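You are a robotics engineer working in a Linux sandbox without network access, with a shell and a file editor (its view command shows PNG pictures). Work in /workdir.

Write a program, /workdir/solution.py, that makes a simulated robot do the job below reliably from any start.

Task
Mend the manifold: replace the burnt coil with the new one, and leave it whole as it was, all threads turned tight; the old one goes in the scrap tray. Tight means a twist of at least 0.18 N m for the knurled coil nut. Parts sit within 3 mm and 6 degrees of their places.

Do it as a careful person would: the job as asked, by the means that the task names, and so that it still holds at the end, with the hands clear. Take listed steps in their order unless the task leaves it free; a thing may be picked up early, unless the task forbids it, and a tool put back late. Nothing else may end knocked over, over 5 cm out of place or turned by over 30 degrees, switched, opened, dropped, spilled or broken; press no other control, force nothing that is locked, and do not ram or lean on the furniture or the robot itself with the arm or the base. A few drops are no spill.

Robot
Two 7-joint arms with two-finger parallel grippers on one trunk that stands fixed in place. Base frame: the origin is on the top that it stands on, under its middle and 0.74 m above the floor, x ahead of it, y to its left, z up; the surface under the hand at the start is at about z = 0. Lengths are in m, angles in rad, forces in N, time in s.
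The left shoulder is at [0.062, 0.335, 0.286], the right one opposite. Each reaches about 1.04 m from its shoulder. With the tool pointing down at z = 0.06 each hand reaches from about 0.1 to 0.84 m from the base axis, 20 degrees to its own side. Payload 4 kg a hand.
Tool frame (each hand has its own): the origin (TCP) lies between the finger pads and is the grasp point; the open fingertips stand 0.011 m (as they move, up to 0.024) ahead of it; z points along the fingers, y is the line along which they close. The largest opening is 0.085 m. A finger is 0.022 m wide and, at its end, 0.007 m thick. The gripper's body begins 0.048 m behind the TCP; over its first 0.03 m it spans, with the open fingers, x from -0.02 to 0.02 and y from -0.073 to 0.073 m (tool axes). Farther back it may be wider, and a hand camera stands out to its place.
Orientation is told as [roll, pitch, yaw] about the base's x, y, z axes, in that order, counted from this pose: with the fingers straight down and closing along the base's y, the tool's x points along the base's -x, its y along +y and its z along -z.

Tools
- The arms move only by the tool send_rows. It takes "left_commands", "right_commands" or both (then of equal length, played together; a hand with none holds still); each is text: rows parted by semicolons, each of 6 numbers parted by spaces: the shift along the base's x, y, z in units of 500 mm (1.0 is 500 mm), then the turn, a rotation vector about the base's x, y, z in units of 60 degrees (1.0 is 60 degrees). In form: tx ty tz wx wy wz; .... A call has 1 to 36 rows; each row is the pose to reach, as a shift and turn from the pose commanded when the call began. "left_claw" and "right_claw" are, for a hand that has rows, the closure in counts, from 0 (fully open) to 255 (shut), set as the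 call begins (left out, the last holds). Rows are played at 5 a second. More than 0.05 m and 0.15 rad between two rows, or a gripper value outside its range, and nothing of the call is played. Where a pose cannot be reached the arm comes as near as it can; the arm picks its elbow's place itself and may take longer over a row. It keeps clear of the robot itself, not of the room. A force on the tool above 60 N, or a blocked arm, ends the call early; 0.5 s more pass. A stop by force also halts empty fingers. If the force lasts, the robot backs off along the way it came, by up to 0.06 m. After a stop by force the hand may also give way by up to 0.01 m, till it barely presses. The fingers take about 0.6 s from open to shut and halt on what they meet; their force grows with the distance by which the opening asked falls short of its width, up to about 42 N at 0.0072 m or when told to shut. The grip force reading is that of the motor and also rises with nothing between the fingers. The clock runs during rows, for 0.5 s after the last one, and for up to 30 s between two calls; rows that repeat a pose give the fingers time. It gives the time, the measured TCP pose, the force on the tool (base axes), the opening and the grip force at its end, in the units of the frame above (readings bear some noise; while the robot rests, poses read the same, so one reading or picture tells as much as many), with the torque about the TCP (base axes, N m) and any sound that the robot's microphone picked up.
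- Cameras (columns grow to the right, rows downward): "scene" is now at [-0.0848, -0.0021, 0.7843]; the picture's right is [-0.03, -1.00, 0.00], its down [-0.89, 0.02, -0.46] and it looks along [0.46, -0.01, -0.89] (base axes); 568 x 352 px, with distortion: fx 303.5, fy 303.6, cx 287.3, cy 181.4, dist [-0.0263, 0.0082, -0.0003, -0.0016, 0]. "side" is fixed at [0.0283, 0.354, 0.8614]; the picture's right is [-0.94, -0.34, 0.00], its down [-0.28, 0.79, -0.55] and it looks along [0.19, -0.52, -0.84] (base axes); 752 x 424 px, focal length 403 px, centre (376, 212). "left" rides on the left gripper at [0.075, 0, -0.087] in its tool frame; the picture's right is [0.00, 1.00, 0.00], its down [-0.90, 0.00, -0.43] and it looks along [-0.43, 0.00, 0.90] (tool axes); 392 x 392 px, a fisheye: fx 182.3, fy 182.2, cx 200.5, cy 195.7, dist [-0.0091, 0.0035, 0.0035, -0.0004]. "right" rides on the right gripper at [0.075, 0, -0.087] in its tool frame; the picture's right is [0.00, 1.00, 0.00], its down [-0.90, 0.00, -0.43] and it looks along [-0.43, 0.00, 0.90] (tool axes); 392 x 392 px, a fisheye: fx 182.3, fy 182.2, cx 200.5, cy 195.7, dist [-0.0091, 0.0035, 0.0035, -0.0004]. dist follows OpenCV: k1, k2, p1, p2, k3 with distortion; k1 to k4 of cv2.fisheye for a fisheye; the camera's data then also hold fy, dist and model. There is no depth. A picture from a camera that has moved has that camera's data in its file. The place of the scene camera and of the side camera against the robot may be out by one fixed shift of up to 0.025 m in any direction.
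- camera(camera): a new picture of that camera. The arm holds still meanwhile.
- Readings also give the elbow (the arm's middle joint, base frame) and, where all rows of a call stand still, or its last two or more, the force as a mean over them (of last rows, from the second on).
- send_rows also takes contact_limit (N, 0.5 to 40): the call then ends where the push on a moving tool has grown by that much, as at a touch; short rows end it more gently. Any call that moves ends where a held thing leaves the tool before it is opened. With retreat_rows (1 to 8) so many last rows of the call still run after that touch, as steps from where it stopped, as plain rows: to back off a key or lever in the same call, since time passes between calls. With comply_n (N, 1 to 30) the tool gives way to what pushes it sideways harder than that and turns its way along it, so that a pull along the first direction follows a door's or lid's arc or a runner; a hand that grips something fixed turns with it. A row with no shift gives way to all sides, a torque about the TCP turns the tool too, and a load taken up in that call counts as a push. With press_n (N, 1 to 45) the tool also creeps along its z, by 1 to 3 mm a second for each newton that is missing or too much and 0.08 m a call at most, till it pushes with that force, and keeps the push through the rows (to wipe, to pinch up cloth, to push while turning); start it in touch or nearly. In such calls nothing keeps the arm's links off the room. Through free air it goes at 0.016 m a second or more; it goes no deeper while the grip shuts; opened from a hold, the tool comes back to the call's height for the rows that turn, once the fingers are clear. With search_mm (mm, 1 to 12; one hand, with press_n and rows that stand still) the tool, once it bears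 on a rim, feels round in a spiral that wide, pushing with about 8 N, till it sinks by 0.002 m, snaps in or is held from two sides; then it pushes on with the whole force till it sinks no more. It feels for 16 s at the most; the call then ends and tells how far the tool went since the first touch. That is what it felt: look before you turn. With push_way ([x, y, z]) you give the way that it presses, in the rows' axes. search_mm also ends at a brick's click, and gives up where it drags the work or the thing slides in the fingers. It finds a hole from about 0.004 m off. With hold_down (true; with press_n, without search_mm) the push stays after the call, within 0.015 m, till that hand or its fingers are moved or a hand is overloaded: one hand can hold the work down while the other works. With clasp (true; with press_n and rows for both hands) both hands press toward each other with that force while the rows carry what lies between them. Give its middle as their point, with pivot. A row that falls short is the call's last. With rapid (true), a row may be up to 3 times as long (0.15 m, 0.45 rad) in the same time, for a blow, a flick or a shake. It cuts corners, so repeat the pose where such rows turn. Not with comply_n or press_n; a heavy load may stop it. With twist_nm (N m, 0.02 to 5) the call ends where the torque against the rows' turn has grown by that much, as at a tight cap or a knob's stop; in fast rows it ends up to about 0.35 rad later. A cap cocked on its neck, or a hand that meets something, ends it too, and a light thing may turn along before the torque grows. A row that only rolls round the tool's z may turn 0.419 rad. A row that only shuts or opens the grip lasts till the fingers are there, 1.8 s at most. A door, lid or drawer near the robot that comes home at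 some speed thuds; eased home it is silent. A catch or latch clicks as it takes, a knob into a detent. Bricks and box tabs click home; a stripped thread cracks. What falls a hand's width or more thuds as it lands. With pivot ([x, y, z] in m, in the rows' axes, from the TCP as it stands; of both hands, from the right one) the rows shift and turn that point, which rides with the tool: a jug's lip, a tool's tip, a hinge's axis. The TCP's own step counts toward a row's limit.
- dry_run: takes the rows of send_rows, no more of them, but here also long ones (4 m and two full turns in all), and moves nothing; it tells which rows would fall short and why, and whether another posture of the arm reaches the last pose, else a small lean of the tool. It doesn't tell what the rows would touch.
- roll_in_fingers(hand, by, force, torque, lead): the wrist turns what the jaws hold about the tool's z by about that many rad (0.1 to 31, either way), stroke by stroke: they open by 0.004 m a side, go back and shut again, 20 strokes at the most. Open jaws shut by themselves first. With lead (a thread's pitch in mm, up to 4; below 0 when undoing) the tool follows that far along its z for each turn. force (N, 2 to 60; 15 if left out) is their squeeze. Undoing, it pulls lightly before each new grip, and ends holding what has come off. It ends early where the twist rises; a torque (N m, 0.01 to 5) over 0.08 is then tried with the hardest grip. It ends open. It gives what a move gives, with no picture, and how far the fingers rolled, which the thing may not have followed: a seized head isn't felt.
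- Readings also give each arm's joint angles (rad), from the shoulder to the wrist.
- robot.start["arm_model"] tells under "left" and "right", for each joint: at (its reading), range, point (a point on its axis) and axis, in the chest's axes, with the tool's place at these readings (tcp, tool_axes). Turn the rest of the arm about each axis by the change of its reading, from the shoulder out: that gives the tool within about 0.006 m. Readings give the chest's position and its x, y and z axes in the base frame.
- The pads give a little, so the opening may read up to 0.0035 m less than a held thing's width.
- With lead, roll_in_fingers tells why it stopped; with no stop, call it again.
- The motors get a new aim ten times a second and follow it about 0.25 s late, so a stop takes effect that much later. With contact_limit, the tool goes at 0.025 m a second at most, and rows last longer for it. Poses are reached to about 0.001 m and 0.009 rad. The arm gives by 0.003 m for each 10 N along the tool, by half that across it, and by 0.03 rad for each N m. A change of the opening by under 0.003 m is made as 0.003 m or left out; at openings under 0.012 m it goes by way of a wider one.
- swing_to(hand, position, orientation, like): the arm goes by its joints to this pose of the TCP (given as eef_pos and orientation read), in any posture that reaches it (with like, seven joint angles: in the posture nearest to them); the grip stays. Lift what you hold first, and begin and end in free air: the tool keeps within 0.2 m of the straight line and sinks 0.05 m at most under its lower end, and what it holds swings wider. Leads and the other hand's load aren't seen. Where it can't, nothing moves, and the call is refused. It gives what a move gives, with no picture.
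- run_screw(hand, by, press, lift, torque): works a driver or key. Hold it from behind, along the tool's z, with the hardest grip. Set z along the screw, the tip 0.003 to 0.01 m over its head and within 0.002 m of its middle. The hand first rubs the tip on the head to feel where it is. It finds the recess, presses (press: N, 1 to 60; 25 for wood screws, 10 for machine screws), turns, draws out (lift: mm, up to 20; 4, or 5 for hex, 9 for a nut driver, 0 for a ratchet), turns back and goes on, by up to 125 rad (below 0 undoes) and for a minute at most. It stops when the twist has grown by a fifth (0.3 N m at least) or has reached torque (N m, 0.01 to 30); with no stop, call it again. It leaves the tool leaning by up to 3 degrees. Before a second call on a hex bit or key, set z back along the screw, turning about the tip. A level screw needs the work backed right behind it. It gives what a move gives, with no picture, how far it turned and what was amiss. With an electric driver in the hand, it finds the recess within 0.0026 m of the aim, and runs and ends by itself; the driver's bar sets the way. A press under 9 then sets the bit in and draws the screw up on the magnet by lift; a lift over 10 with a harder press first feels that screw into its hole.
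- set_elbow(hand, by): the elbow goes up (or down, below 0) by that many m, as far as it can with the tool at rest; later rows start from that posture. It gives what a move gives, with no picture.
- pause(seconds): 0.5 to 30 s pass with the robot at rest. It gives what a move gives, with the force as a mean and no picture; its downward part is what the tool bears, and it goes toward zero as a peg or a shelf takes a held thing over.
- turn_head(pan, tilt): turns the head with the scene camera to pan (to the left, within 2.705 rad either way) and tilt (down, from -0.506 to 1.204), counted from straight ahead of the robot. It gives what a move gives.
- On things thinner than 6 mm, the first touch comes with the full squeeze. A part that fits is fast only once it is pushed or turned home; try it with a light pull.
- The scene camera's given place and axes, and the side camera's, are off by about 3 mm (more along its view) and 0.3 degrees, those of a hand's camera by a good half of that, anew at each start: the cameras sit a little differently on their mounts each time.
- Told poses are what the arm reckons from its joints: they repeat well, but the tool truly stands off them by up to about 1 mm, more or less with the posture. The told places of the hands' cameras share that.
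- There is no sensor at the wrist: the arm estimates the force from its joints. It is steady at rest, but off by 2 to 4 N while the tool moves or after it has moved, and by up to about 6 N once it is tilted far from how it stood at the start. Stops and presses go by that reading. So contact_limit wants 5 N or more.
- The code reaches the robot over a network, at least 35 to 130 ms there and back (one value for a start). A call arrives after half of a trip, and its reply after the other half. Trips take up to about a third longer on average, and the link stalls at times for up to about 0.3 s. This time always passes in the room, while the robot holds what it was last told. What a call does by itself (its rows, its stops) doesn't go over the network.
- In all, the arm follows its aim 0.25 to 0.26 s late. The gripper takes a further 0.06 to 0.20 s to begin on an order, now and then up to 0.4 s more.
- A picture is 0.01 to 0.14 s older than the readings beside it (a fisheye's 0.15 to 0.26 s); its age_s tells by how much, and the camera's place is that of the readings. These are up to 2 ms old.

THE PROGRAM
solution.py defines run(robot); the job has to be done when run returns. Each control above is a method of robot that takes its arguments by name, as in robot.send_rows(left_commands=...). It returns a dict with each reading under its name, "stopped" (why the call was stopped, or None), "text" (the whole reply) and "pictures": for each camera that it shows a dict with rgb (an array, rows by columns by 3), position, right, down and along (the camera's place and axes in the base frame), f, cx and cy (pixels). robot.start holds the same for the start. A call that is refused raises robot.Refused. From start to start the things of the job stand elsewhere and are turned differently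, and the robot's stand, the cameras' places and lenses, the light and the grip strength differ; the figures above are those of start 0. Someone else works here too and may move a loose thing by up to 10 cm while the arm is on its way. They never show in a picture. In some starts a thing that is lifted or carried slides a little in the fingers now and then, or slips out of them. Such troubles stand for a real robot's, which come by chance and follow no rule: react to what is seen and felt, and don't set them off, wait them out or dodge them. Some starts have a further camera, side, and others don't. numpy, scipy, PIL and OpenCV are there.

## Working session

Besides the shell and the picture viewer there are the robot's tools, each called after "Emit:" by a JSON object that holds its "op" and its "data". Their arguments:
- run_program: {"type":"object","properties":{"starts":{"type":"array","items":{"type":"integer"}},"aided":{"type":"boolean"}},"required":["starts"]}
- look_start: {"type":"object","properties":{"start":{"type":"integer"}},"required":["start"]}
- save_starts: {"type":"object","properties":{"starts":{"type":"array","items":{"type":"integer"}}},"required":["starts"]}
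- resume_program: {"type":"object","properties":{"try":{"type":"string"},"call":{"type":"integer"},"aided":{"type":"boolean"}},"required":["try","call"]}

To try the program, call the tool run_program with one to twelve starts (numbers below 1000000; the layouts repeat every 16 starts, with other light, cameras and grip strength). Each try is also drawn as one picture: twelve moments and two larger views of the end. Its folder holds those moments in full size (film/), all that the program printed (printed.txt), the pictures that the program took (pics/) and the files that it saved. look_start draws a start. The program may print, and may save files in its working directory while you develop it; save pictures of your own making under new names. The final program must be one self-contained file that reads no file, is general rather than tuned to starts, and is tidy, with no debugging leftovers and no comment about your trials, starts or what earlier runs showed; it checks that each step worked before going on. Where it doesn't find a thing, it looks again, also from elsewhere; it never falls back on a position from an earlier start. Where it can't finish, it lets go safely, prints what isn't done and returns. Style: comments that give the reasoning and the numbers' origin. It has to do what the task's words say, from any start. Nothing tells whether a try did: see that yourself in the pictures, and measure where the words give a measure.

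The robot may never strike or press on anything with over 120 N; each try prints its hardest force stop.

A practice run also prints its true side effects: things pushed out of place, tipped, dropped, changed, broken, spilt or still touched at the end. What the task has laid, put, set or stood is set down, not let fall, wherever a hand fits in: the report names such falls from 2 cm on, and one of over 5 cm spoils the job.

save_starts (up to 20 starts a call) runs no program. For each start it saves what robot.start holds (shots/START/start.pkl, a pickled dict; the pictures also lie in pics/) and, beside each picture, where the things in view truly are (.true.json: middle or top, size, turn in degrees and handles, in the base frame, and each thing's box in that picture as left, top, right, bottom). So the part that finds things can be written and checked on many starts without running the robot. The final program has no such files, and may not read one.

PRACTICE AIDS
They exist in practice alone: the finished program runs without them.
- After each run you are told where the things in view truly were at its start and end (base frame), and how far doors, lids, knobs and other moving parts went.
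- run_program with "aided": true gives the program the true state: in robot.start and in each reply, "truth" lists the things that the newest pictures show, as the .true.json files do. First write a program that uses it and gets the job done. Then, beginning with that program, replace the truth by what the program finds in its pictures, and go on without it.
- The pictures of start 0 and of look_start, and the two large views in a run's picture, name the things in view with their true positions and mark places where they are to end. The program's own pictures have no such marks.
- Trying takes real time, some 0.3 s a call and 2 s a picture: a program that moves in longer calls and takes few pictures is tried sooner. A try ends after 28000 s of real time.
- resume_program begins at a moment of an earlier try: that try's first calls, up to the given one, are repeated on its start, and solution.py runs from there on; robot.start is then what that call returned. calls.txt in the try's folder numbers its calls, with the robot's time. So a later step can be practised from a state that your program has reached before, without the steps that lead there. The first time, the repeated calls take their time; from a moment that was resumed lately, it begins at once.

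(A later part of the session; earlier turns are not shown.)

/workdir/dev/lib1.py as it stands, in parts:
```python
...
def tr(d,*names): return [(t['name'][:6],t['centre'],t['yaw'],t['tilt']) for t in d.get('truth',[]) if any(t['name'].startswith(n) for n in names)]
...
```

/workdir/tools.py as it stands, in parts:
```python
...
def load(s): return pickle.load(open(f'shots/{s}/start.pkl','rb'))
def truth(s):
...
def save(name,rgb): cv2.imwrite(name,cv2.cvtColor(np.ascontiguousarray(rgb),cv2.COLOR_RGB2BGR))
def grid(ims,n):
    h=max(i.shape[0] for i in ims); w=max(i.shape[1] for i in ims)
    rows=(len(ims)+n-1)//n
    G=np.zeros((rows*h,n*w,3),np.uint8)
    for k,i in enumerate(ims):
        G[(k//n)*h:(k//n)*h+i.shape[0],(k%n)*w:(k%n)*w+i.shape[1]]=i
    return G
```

```bash
cd /workdir; ls; cat dev/lib1.py; cat dev/p12.py; cat tools.py cam.py show.py
```

```text
cam.py
dev
pics
runs
shots
show.py
solution.py
start0
tools.py
v
import numpy as np, cv2, pickle
from scipy.spatial.transform import Rotation as Rot
R0=np.diag([-1.,1.,-1.]); Z=np.array([0,0,1.])
def rpy2R(o): return Rot.from_euler('xyz',o).as_matrix()@R0
def R2rpy(R): return Rot.from_matrix(R@R0).as_euler('xyz')
def Rz(a): return Rot.from_rotvec([0,0,a]).as_matrix()
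def down(yaw,pitch=0,roll=0): return Rz(yaw)@Rot.from_euler('xy',[roll,pitch]).as_matrix()@R0
def wrap(a): return (a+np.pi)%(2*np.pi)-np.pi
def claw_for(w): return int(round(np.clip((0.085-w)/0.085*255,0,255)))
def extra(d):
    skip=('clock','left_','right_','chest','head pan','left joints','right joints')
    return ' | '.join(l for l in d['text'].split('\n') if not l.startswith(skip))
def tr(d,*names): return [(t['name'][:6],t['centre'],t['yaw'],t['tilt']) for t in d.get('truth',[]) if any(t['name'].startswith(n) for n in names)]
BASE={'left':np.array([0.06,0.33]),'right':np.array([0.06,-0.33])}
class Bot:
    def __init__(s,robot):
        s.r=robot; s.last=robot.start; s.shots=[]; s.cmd={}; s.log=[]
        if 'left_eef_pos' not in s.last: s.upd(robot.pause(seconds=0.5))
    def upd(s,d):
        s.last={**s.last,**d}; s.log.append({k:v for k,v in d.items() if k!='pictures'}); return d
    def pose(s,h): return np.array(s.last[h+'_eef_pos']), rpy2R(s.last[h+'_orientation'])
    def aim(s,h): return s.cmd.get(h) or s.pose(h)
    def send(s,h,rows,claw=None,**kw):
        a={h+'_commands':'; '.join(' '.join('%.6f'%v for v in np.r_[r[:3]/0.5,r[3:]/np.radians(60)]) for r in rows)}
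        if claw is not None: a[h+'_claw']=int(claw)
        p,R=s.aim(h)
        d=s.upd(s.r.send_rows(**a,**kw))
        if d['stopped'] or 'out of reach' in d['text'] or any(k in kw for k in('press_n','comply_n')): s.cmd[h]=None
        else: s.cmd[h]=(p+rows[-1][:3],Rot.from_rotvec(rows[-1][3:]).as_matrix()@R)
        return d
    def shift(s,h,dp=(0,0,0),w=(0,0,0),claw=None,step=0.03,rstep=0.14,hold=0,**kw):
        dp=np.array(dp,float); w=np.array(w,float)
        n=max(1,int(np.ceil(max(np.linalg.norm(dp)/step,np.linalg.norm(w)/rstep))))
        if n+hold>36:
            d=s.shift(h,dp/2,w/2,claw,step,rstep,0,**kw)
            if d['stopped']: return d
            return s.shift(h,dp/2,w/2,None,step,rstep,hold,**kw)
        return s.send(h,[np.r_[dp,w]*k/n for k in list(range(1,n+1))+[n]*hold],claw,**kw)
    def move(s,h,p=None,R=None,**kw):
        p0,Ra=s.aim(h)
        dp=np.zeros(3) if p is None else np.array(p)-p0
        w=np.zeros(3) if R is None else Rot.from_matrix(R@Ra.T).as_rotvec()
        return s.shift(h,dp,w,**kw)
    def fine(s,h,p,R,**kw):
        s.move(h,p,R,**kw)
        p1,R1=s.pose(h)
        s.shift(h,p-p1,Rot.from_matrix(R@R1.T).as_rotvec()); s.cmd[h]=None
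    def grip(s,h,w): return s.shift(h,claw=claw_for(w),hold=2)
    def rep(s,h,tag=''):
        L=s.last
        print(tag,'t',L['clock'],'p',L[h+'_eef_pos'],'o',L[h+'_orientation'],'F',L[h+'_contact_force'],'T',L[h+'_torque'],'w',L[h+'_grip_width'],'ff',L[h+'_finger_force'],'q',L[h+'_joint angles'],extra(L))
    def cam(s,c,tag=''):
        d=s.upd(s.r.camera(camera=c)); p=d['pictures'][c]
        s.shots.append(dict(tag=tag,cam=c,pic=p,truth=d.get('truth'),read={k:v for k,v in s.last.items() if k not in('pictures','truth')}))
        return p
    def dump(s,name='shots.pkl'):
        pickle.dump(s.shots,open(name,'wb')); pickle.dump(s.log,open('log.pkl','wb'))
def look_pose(target,yaw,elev,dist):
    R=down(yaw,pitch=-(np.radians(90-25.6)-elev))
    along=R@np.array([-0.4312,0,0.9022])
    c=np.array(target)-along*dist
    return c-R@np.array([0.075,0,-0.087]),R
import re
def run(robot):
    b=Bot(robot)
    def polar(h,p): d=np.array(p[:2])-BASE[h]; return np.hypot(*d),np.arctan2(d[1],d[0])
    def like(h,az,r,z,rel):
        a,c=0.4208,0.3143; dz=z+0.3095-0.286; D=np.hypot(r,dz)
        q4=np.arccos((D*D-a*a-c*c)/(2*a*c)); q2=np.arctan2(r,dz)-np.arctan2(c*np.sin(q4),a+c*np.cos(q4))
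        return [-az,q2,0,q4,0,np.pi-q2-q4,np.pi-rel] if h=='left' else [az,q2,0,q4,0,np.pi-q2-q4,rel-np.pi]
    def swing(h,az,r,z,rel):
        p=[*(BASE[h]+r*np.array([np.cos(az),np.sin(az)])),z]
        d=b.upd(robot.swing_to(hand=h,position=[float(x) for x in p],orientation=[0,0,float(wrap(az+rel))],like=[float(x) for x in like(h,az,r,z,rel)])); b.cmd[h]=None
        b.rep(h,'swing'); print(np.round(like(h,az,r,z,rel),2))
    def dry(h,pts,yaw0):
        p,R=b.pose(h)
        rows=[np.r_[(np.array(q[:3])-p)/0.5,np.array([0,0,q[3]-yaw0])/np.radians(60)] for q in pts]
        try:
            d=robot.dry_run(**{h+'_commands':'; '.join(' '.join('%.5f'%v for v in r) for r in rows)})
            return d['text']
        except robot.Refused as e: return 'refused '+str(e)
    for h in BASE: b.shift(h,[0,0,0.42-b.pose(h)[0][2]])
    for h,o,sg in (('left','right',1),('right','left',-1)):
        swing(o,-sg*1.7,0.5,0.4,np.pi)
        swing(h,-sg*0.9,0.42,0.4,np.pi); y0=-sg*0.9+np.pi
        for k,(st,my,nc,ny,ty) in enumerate(LAY):
            r,az=polar(h,st)
            if r<0.2: continue
            psi=np.radians(my+90)
            out=[]
            for z in (0.083,0.2):
              s=''
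              for rel in np.arange(0,6.3,np.pi/8):
                t=dry(h,[(*st,0.3,az+rel),(*st,z,az+rel)],y0)
                s+='.' if 'every' in t else 'O' if 'other arm' in t else 'B' if 'body' in t else 'J' if 'joint' in t else '?'
              out.append(s)
            print(h,k,st,'r %.2f az %.2f'%(r,az),'rel idx %.1f %.1f'%((psi-az)%(2*np.pi)/(np.pi/8),(psi+np.pi-az)%(2*np.pi)/(np.pi/8)),*out)
import pickle, json, glob, numpy as np, cv2
def load(s): return pickle.load(open(f'shots/{s}/start.pkl','rb'))
def truth(s):
    out=[]
    seen=set()
    for c in ['scene','side','left','right']:
        try: t=json.load(open(f'shots/{s}/pics/000_{c}.true.json'))
        except: continue
        for th in t['things']:
            k=(th['name'],tuple(th.get('centre',th.get('top',[]))))
            if k not in seen: seen.add(k); out.append(th)
    return out
def save(name,rgb): cv2.imwrite(name,cv2.cvtColor(np.ascontiguousarray(rgb),cv2.COLOR_RGB2BGR))
def grid(ims,n):
    h=max(i.shape[0] for i in ims); w=max(i.shape[1] for i in ims)
    rows=(len(ims)+n-1)//n
    G=np.zeros((rows*h,n*w,3),np.uint8)
    for k,i in enumerate(ims):
        G[(k//n)*h:(k//n)*h+i.shape[0],(k%n)*w:(k%n)*w+i.shape[1]]=i
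    return G
import numpy as np, cv2
def project(pic,P):
    P=np.asarray(P,float); sh=P.shape[:-1]
    q=(P.reshape(-1,3)-np.asarray(pic['position']))@np.array([pic['right'],pic['down'],pic['along']]).T
    x,y,z=q.T; fy=pic.get('fy',pic['f']); d=pic.get('dist')
    if pic.get('model')=='fisheye':
        r=np.hypot(x,y)+1e-12; th=np.arctan2(r,z); t2=th*th
        s=th*(1+t2*(d[0]+t2*(d[1]+t2*(d[2]+t2*d[3]))))/r
        u,v=x*s,y*s
    else:
        z=np.maximum(z,1e-6); u,v=x/z,y/z
        if d is not None:
            r2=u*u+v*v; k=1+r2*(d[0]+r2*(d[1]+r2*d[4]))
            u,v=u*k+2*d[2]*u*v+d[3]*(r2+2*u*u), v*k+d[2]*(r2+2*v*v)+2*d[3]*u*v
    return np.stack([pic['cx']+pic['f']*u,pic['cy']+fy*v],-1).reshape(*sh,2)
def crop(pic,P,half=0.05,size=560,up=(0,0,1),interp=cv2.INTER_CUBIC):
    c=np.asarray(pic['position']); a=np.asarray(P)-c; a=a/np.linalg.norm(a)
    r=np.cross(a,up); r/=np.linalg.norm(r); d=np.cross(a,r)
    g=np.linspace(-half,half,size)
    W=np.asarray(P)+g[None,:,None]*r+g[:,None,None]*d
    uv=project(pic,W).astype(np.float32)
    return cv2.remap(pic['rgb'],uv[...,0],uv[...,1],interp)
def gam(im,g=0.6): return (255*(im/255.)**g).astype(np.uint8)
import sys,pickle
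from tools import *
run=sys.argv[1]; tag=sys.argv[2]; n=int(sys.argv[3]) if len(sys.argv)>3 else 3; sc=float(sys.argv[4]) if len(sys.argv)>4 else 1.5
S=pickle.load(open(f'{run}/shots.pkl','rb'))
ims=[cv2.resize(s['pic']['rgb'][::-1,::-1] if s['cam'] in('left','right') else s['pic']['rgb'],None,fx=sc,fy=sc,interpolation=cv2.INTER_CUBIC) for s in S if s['tag'].startswith(tag)]
save('v/show.png',grid(ims,n))
```

```bash
cd /workdir; ls shots/0 shots/0/pics; cat shots/0/pics/*scene.true.json | head -150; ls runs
```

```text
shots/0:
pics
start.pkl

shots/0/pics:
000_left.json
000_left.png
000_left.true.json
000_right.json
000_right.png
000_right.true.json
000_scene.json
000_scene.png
000_scene.true.json
000_side.json
000_side.png
000_side.true.json
{"time_s": 0.0, "things": [{"name": "manifold base", "centre": [0.248, -0.085, 0.052], "size": [0.176, 0.104, 0.104], "yaw": -67.0, "tilt": 0, "foot_top_z": [0.0, 0.104], "box": [283, 181, 356, 237]}, {"name": "new coil", "centre": [0.092, 0.227, 0.022], "size": [0.033, 0.038, 0.035], "yaw": 87.0, "tilt": 18, "foot_top_z": [0.0, 0.043], "box": [189, 255, 209, 275]}, {"name": "blue coil", "centre": [0.262, -0.124, 0.06], "size": [0.033, 0.038, 0.035], "yaw": -67.0, "tilt": 0, "foot_top_z": [0.042, 0.077], "box": [326, 187, 344, 204]}, {"name": "knurled coil nut", "centre": [0.232, -0.046, 0.084], "size": [0.026, 0.026, 0.013], "yaw": -67.0, "tilt": 0, "foot_top_z": [0.077, 0.09], "box": [302, 198, 312, 209]}, {"name": "drain elbow", "centre": [0.238, -0.043, 0.103], "size": [0.016, 0.03, 0.02], "yaw": -67.0, "tilt": 0, "foot_top_z": [0.093, 0.113], "box": [303, 192, 311, 204]}, {"name": "knurled coil nut", "centre": [0.264, -0.124, 0.084], "size": [0.026, 0.026, 0.013], "yaw": -67.0, "tilt": 0, "foot_top_z": [0.077, 0.09], "box":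 [331, 186, 341, 196]}, {"name": "drain elbow", "centre": [0.27, -0.121, 0.103], "size": [0.016, 0.03, 0.02], "yaw": -67.0, "tilt": 0, "foot_top_z": [0.093, 0.113], "box": [332, 179, 341, 192]}, {"name": "burnt coil", "centre": [0.23, -0.047, 0.06], "size": [0.033, 0.038, 0.035], "yaw": -67.0, "tilt": 0, "foot_top_z": [0.042, 0.077], "box": [298, 199, 314, 216]}, {"name": "scrap", "top": [0.221, -0.277, 0.004], "size": [0.124, 0.104], "yaw": -95.0}, {"name": "manifold leaflet", "centre": [0.493, -0.056, 0.133], "size": [0.42, 0.193, 0.265], "yaw": -88.0, "tilt": 0, "foot_top_z": [0.0, 0.265], "box": [222, 53, 390, 167]}, {"name": "scrap tray", "centre": [0.221, -0.277, 0.015], "size": [0.13, 0.11, 0.03], "yaw": -95.0, "tilt": 0, "foot_top_z": [0.0, 0.03], "box": [364, 193, 418, 236]}]}002_start0
003_start0
004_start0
005_start0
006_start0
007_start0
008_start0
009_start0
010_start0
011_start0
013_start9
014_start9
```

```bash
cd /workdir; cat > dev/genlay.py <<'E'
import sys; sys.path.insert(0,'.')
from tools import *
L=[]
for s in range(16):
    T=truth(s)
    g=lambda n:[t for t in T if t['name']==n]
    m=g('manifold base')[0]; y=np.radians(m['yaw']); ex=np.array([np.cos(y),np.sin(y)])
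    st=np.array(m['centre'][:2])-0.042*ex
    nc=g('new coil'); tr=g('scrap tray') or g('scrap')
    L.append((tuple(np.round(st,3).tolist()),m['yaw'],tuple(nc[0]['centre'][:2]) if nc else None,nc[0]['yaw'] if nc else None,tuple((tr[0].get('centre') or tr[0]['top'])[:2]) if tr else None))
open('dev/lay.py','w').write('LAY='+repr(L)+'\n')
for k,l in enumerate(L): print(k,l)
E
python3 dev/genlay.py; cat dev/lib1.py dev/lay.py dev/p12.py > solution.py
python3 - <<'E'
import sys; sys.path.insert(0,'.')
from tools import *
ims=[load(s)['pictures']['scene']['rgb'] for s in range(16)]
save('v/all_scene.png',grid(ims,4))
E
```

```text
0 ((0.232, -0.046), -67.0, (0.092, 0.227), 87.0, (0.221, -0.277))
1 ((0.178, 0.123), -109.0, (0.232, 0.331), -58.0, (0.198, -0.159))
2 ((0.222, -0.272), -70.0, (0.145, -0.11), -29.0, (0.107, -0.577))
3 ((0.159, 0.083), -74.0, (0.161, 0.298), 95.0, (0.194, -0.172))
4 ((0.277, 0.121), -105.0, (0.178, 0.214), 15.0, (0.206, -0.148))
5 ((0.277, 0.11), -113.0, (0.18, 0.276), 130.0, (0.123, -0.16))
6 ((0.261, 0.015), -84.0, (0.238, 0.147), -97.0, (0.209, -0.249))
7 ((0.203, -0.296), -54.0, (0.139, -0.153), -142.0, (0.165, -0.583))
8 ((0.193, 0.002), -54.0, (0.176, 0.16), 69.0, (0.23, -0.259))
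9 ((0.211, -0.311), -80.0, (0.064, -0.239), 106.0, (0.097, -0.565))
10 ((0.212, -0.011), -107.0, (0.099, 0.173), 40.0, (0.193, -0.284))
11 ((0.205, 0.059), -116.0, (0.151, 0.242), 99.0, (0.134, -0.179))
12 ((0.241, -0.298), -86.0, (0.143, -0.079), 140.0, (0.142, -0.551))
13 ((0.254, 0.142), -78.0, (0.145, 0.289), 80.0, (0.121, -0.146))
14 ((0.23, -0.303), -97.0, (0.092, -0.117), -103.0, (0.135, -0.554))
15 ((0.18, 0.012), -124.0, (0.17, 0.129), -70.0, (0.22, -0.282))
```

Emit:
{"op": "run_program", "data": {"starts": [0], "aided": true}}

```text
start 0: the program ran to its end; ended at 97 s after 924 calls; force stops 0; side effects: none; picture: runs/015_start0/film.png
truly, at the start (base frame, m): manifold base middle [0.248, -0.085, 0.052], turned -67.0 degrees; new coil middle [0.092, 0.227, 0.022], turned 87.0 degrees; blue coil middle [0.262, -0.124, 0.06], turned -67.0 degrees; knurled coil nut middle [0.232, -0.046, 0.084], turned -67.0 degrees; drain elbow middle [0.238, -0.043, 0.103], turned -67.0 degrees; knurled coil nut middle [0.264, -0.124, 0.084], turned -67.0 degrees; drain elbow middle [0.27, -0.121, 0.103], turned -67.0 degrees; burnt coil middle [0.23, -0.047, 0.06], turned -67.0 degrees; scrap top [0.221, -0.277, 0.004], turned -95.0 degrees; manifold leaflet middle [0.493, -0.056, 0.133], turned -88.0 degrees; scrap tray middle [0.221, -0.277, 0.015], turned -95.0 degrees
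truly, at the end (base frame, m): manifold base middle [0.248, -0.085, 0.052], turned -67.0 degrees; new coil middle [0.092, 0.227, 0.022], turned 87.0 degrees; blue coil middle [0.262, -0.124, 0.06], turned -67.0 degrees; knurled coil nut middle [0.232, -0.046, 0.084], turned -67.0 degrees; drain elbow middle [0.238, -0.043, 0.103], turned -67.0 degrees; knurled coil nut middle [0.264, -0.124, 0.084], turned -67.0 degrees; drain elbow middle [0.27, -0.121, 0.103], turned -67.0 degrees; burnt coil middle [0.23, -0.047, 0.06], turned -67.0 degrees; scrap top [0.221, -0.277, 0.004], turned -95.0 degrees; manifold leaflet middle [0.493, -0.056, 0.133], turned -88.0 degrees
 rel idx 1.3 9.3 ................. .................
left 5 (0.277, 0.11) r 0.31 az -0.79 rel idx 1.0 9.0 ................. .................
left 6 (0.261, 0.015) r 0.37 az -1.00 rel idx 2.8 10.8 ................. .................
left 7 (0.203, -0.296) r 0.64 az -1.35 rel idx 5.0 13.0 ...OOO........... ...OOO...........
left 8 (0.193, 0.002) r 0.35 az -1.19 rel idx 4.6 12.6 ................. .................
left 9 (0.211, -0.311) r 0.66 az -1.34 rel idx 3.9 11.9 ...OO............ ...OO............
left 10 (0.212, -0.011) r 0.37 az -1.15 rel idx 2.2 10.2 ................. .................
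left 11 (0.205, 0.059) r 0.31 az -1.08 rel idx 1.6 9.6 ................. .................
left 12 (0.241, -0.298) r 0.65 az -1.29 rel idx 3.5 11.5 ................. .................
left 13 (0.254, 0.142) r 0.27 az -0.77 rel idx 2.5 10.5 ................. .................
left 14 (0.23, -0.303) r 0.66 az -1.31 rel idx 3.0 11.0 ................. .................
left 15 (0.18, 0.012) r 0.34 az -1.21 rel idx 1.6 9.6 ................. .................
swing t 64.1 p [-0.004, 0.826, 0.3996] o [-0.004, -0.003, -1.446] F [0.8, 1.5, 0.1] T [-0.22, -0.01, 0.17] w 0.0851 ff 0.0 q [-1.669, 0.468, 0.061, 0.949, -0.024, 1.728, 0.023] 
[-1.7   0.47  0.    0.95  0.    1.72  0.  ]
swing t 71.3 p [0.321, -0.001, 0.3997] o [0.004, -0.004, -2.243] F [0.4, 0.2, -0.9] T [0.12, -0.17, -0.04] w 0.0851 ff 0.0 q [0.86, 0.258, -0.054, 1.258, 0.017, 1.628, -0.014] 
[0.9  0.25 0.   1.26 0.   1.62 0.  ]
right 0 (0.232, -0.046) r 0.33 az 1.03 rel idx 14.4 6.4 ................. .................
right 1 (0.178, 0.123) r 0.47 az 1.32 rel idx 11.8 3.8 ................. .................
right 3 (0.159, 0.083) r 0.42 az 1.34 rel idx 13.3 5.3 ................. .................
right 4 (0.277, 0.121) r 0.50 az 1.12 rel idx 12.5 4.5 ................. .................
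right 5 (0.277, 0.11) r 0.49 az 1.11 rel idx 12.1 4.1 ................. .................
right 6 (0.261, 0.015) r 0.40 az 1.04 rel idx 13.6 5.6 ................. .................
right 8 (0.193, 0.002) r 0.36 az 1.19 rel idx 14.6 6.6 ................. .................
right 10 (0.212, -0.011) r 0.35 az 1.13 rel idx 12.4 4.4 ................. .................
right 11 (0.205, 0.059) r 0.42 az 1.21 rel idx 11.8 3.8 ................. .................
right 13 (0.254, 0.142) r 0.51 az 1.18 rel idx 13.5 5.5 ................. .................
right 15 (0.18, 0.012) r 0.36 az 1.23 rel idx 11.3 3.3 ................. .................
```

View /workdir/v/all_scene.png

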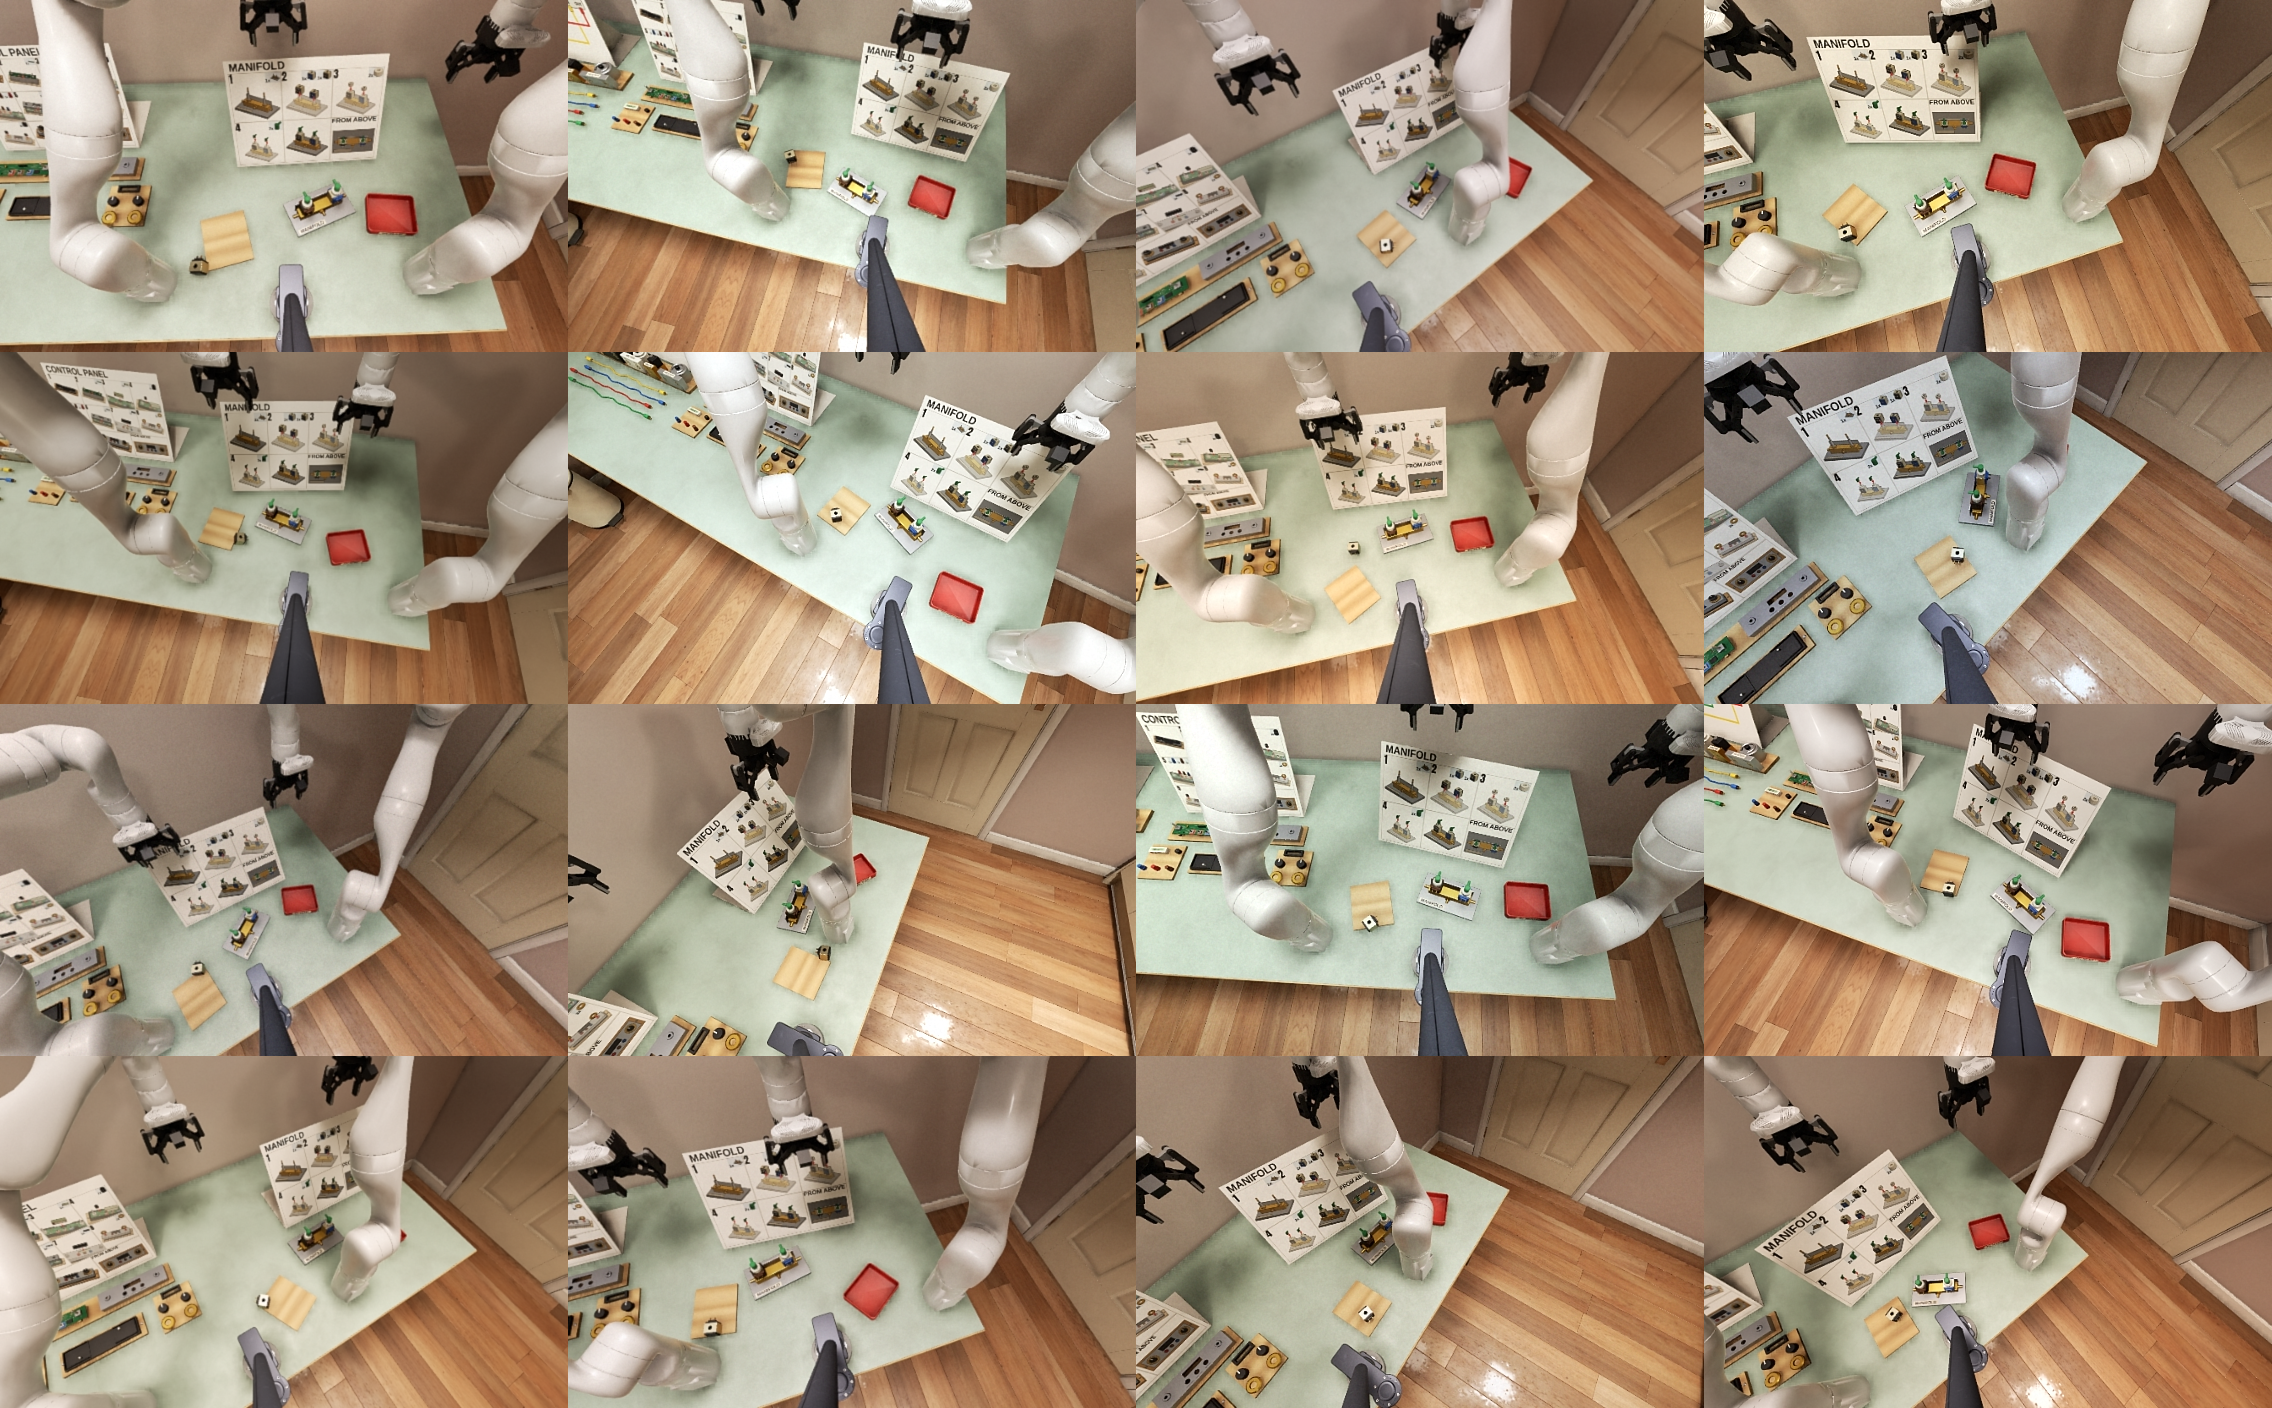

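```bash
cd /workdir; head -24 runs/015_start0/printed.txt; python3 - <<'E'
import sys; sys.path.insert(0,'.')
from tools import *
for s in [0,16,32,48,4,20,100,9,25,41,57,105,1,17,2,18,3,19]:
    T=truth(s)
    g=lambda n:[(t['centre'],t['yaw'],t['tilt']) for t in T if t['name']==n]
    d=load(s)
    print(s,s%16,g('manifold base'),g('new coil'),g('scrap tray'),g('manifold leaflet'),d['left_eef_pos'])
E
```

```text
swing t 11.3 p [-0.0047, -0.8257, 0.3999] o [0.0, 0.0, 1.445] F [0.0, 0.2, 0.1] T [0.33, -0.2, -0.06] w 0.0851 ff 0.0 q [-1.672, 0.466, 0.061, 0.953, -0.028, 1.724, 0.024] 
[-1.7   0.47  0.    0.95  0.    1.72  0.  ]
swing t 19.3 p [0.3214, 0.001, 0.4001] o [-0.002, 0.0, 2.239] F [2.4, 1.5, -0.5] T [-0.2, 0.29, 0.04] w 0.0851 ff 0.0 q [0.897, 0.255, -0.002, 1.262, 0.002, 1.623, 0.005] 
[0.9  0.25 0.   1.26 0.   1.62 0.  ]
left 0 (0.232, -0.046) r 0.41 az -1.14 rel idx 3.9 11.9 ................. .................
left 1 (0.178, 0.123) r 0.24 az -1.05 rel idx 1.8 9.8 ................. .................
left 2 (0.222, -0.272) r 0.62 az -1.31 rel idx 4.2 12.2 ................. .................
left 3 (0.159, 0.083) r 0.27 az -1.19 rel idx 3.7 11.7 ................. .................
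left 4 (0.277, 0.121) r 0.30 az -0.77 rel idx 1.3 9.3 ................. .................
left 5 (0.277, 0.11) r 0.31 az -0.79 rel idx 1.0 9.0 ................. .................
left 6 (0.261, 0.015) r 0.37 az -1.00 rel idx 2.8 10.8 ................. .................
left 7 (0.203, -0.296) r 0.64 az -1.35 rel idx 5.0 13.0 ...OOO........... ...OOO...........
left 8 (0.193, 0.002) r 0.35 az -1.19 rel idx 4.6 12.6 ................. .................
left 9 (0.211, -0.311) r 0.66 az -1.34 rel idx 3.9 11.9 ...OO............ ...OO............
left 10 (0.212, -0.011) r 0.37 az -1.15 rel idx 2.2 10.2 ................. .................
left 11 (0.205, 0.059) r 0.31 az -1.08 rel idx 1.6 9.6 ................. .................
left 12 (0.241, -0.298) r 0.65 az -1.29 rel idx 3.5 11.5 ................. .................
left 13 (0.254, 0.142) r 0.27 az -0.77 rel idx 2.5 10.5 ................. .................
left 14 (0.23, -0.303) r 0.66 az -1.31 rel idx 3.0 11.0 ................. .................
left 15 (0.18, 0.012) r 0.34 az -1.21 rel idx 1.6 9.6 ................. .................
swing t 64.1 p [-0.004, 0.826, 0.3996] o [-0.004, -0.003, -1.446] F [0.8, 1.5, 0.1] T [-0.22, -0.01, 0.17] w 0.0851 ff 0.0 q [-1.669, 0.468, 0.061, 0.949, -0.024, 1.728, 0.023] 
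[-1.7   0.47  0.    0.95  0.    1.72  0.  ]
swing t 71.3 p [0.321, -0.001, 0.3997] o [0.004, -0.004, -2.243] F [0.4, 0.2, -0.9] T [0.12, -0.17, -0.04] w 0.0851 ff 0.0 q [0.86, 0.258, -0.054, 1.258, 0.017, 1.628, -0.014] 
[0.9  0.25 0.   1.26 0.   1.62 0.  ]
0 0 [([0.248, -0.085, 0.052], -67.0, 0)] [([0.092, 0.227, 0.022], 87.0, 18)] [([0.221, -0.277, 0.015], -95.0, 0)] [([0.493, -0.056, 0.133], -88.0, 0)] [0.5431, 0.025, 0.3193]
16 0 [([0.248, -0.085, 0.052], -67.0, 0)] [([0.092, 0.227, 0.022], 87.0, 18)] [([0.221, -0.277, 0.015], -95.0, 0)] [([0.493, -0.056, 0.133], -88.0, 0)] [0.4587, -0.0104, 0.3699]
32 0 [([0.248, -0.085, 0.052], -67.0, 0)] [([0.092, 0.227, 0.022], 87.0, 18)] [] [([0.493, -0.056, 0.133], -88.0, 0)] [0.542, 0.0371, 0.2873]
48 0 [([0.248, -0.085, 0.052], -67.0, 0)] [([0.092, 0.227, 0.022], 87.0, 18)] [([0.221, -0.277, 0.015], -95.0, 0)] [([0.493, -0.056, 0.133], -88.0, 0)] [0.5432, -0.0194, 0.2803]
4 4 [([0.266, 0.08, 0.052], -105.0, 0)] [([0.178, 0.214, 0.02], 15.0, 24)] [([0.206, -0.148, 0.015], -74.0, 0)] [([0.501, 0.1, 0.133], -80.0, 0)] [0.3981, 0.2297, 0.3572]
20 4 [([0.266, 0.08, 0.052], -105.0, 0)] [([0.178, 0.214, 0.02], 15.0, 24)] [([0.206, -0.148, 0.015], -74.0, 0)] [([0.501, 0.1, 0.133], -80.0, 0)] [0.4907, 0.3895, 0.2996]
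100 4 [([0.266, 0.08, 0.052], -105.0, 0)] [([0.178, 0.214, 0.02], 15.0, 24)] [([0.206, -0.148, 0.015], -74.0, 0)] [([0.501, 0.1, 0.133], -80.0, 0)] [0.3837, 0.2547, 0.3605]
9 9 [([0.218, -0.352, 0.052], -80.0, 0)] [([0.064, -0.239, 0.022], 106.0, 18)] [([0.097, -0.565, 0.015], -125.0, 0)] [([0.443, -0.481, 0.133], -92.0, 0)] [0.4553, -0.0581, 0.3699]
25 9 [([0.218, -0.352, 0.052], -80.0, 0)] [([0.064, -0.239, 0.022], 106.0, 18)] [] [([0.443, -0.481, 0.133], -92.0, 0)] [0.4532, -0.0798, 0.3008]
41 9 [([0.218, -0.352, 0.052], -80.0, 0)] [([0.064, -0.239, 0.022], 106.0, 18)] [([0.097, -0.565, 0.015], -125.0, 0)] [([0.443, -0.481, 0.133], -92.0, 0)] [0.4585, -0.0328, 0.3752]
57 9 [([0.218, -0.352, 0.052], -80.0, 0)] [([0.064, -0.239, 0.022], 106.0, 18)] [([0.097, -0.565, 0.015], -125.0, 0)] [([0.443, -0.481, 0.133], -92.0, 0)] [0.4578, -0.0431, 0.3672]
105 9 [([0.218, -0.352, 0.052], -80.0, 0)] [([0.064, -0.239, 0.022], 106.0, 18)] [] [([0.443, -0.481, 0.133], -92.0, 0)] [0.4579, -0.0394, 0.3753]
1 1 [([0.164, 0.083, 0.052], -109.0, 0)] [([0.232, 0.331, 0.026], -58.0, 0)] [([0.198, -0.159, 0.015], -101.0, 0)] [([0.466, -0.061, 0.133], -93.0, 0)] [0.5191, 0.3913, 0.3252]
17 1 [([0.164, 0.083, 0.052], -109.0, 0)] [([0.232, 0.331, 0.026], -58.0, 0)] [([0.198, -0.159, 0.015], -101.0, 0)] [([0.466, -0.061, 0.133], -93.0, 0)] [0.443, 0.3152, 0.3195]
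2 2 [([0.236, -0.311, 0.052], -70.0, 0)] [([0.145, -0.11, 0.026], -29.0, 0)] [([0.107, -0.577, 0.015], -69.0, 0)] [([0.486, -0.419, 0.133], -90.0, 0)] [0.456, -0.0606, 0.3753]
18 2 [([0.236, -0.311, 0.052], -70.0, 0)] [([0.145, -0.11, 0.026], -29.0, 0)] [([0.107, -0.577, 0.015], -69.0, 0)] [([0.486, -0.419, 0.133], -90.0, 0)] [0.3695, -0.07, 0.3743]
3 3 [([0.171, 0.043, 0.052], -74.0, 0)] [([0.161, 0.298, 0.026], 95.0, 0)] [([0.194, -0.172, 0.015], -121.0, 0)] [([0.487, 0.054, 0.133], -106.0, 0)] [0.4576, 0.2932, 0.3184]
19 3 [([0.171, 0.043, 0.052], -74.0, 0)] [([0.161, 0.298, 0.026], 95.0, 0)] [([0.194, -0.172, 0.015], -121.0, 0)] [([0.487, 0.054, 0.133], -106.0, 0)] [0.4058, 0.2154, 0.2754]
```

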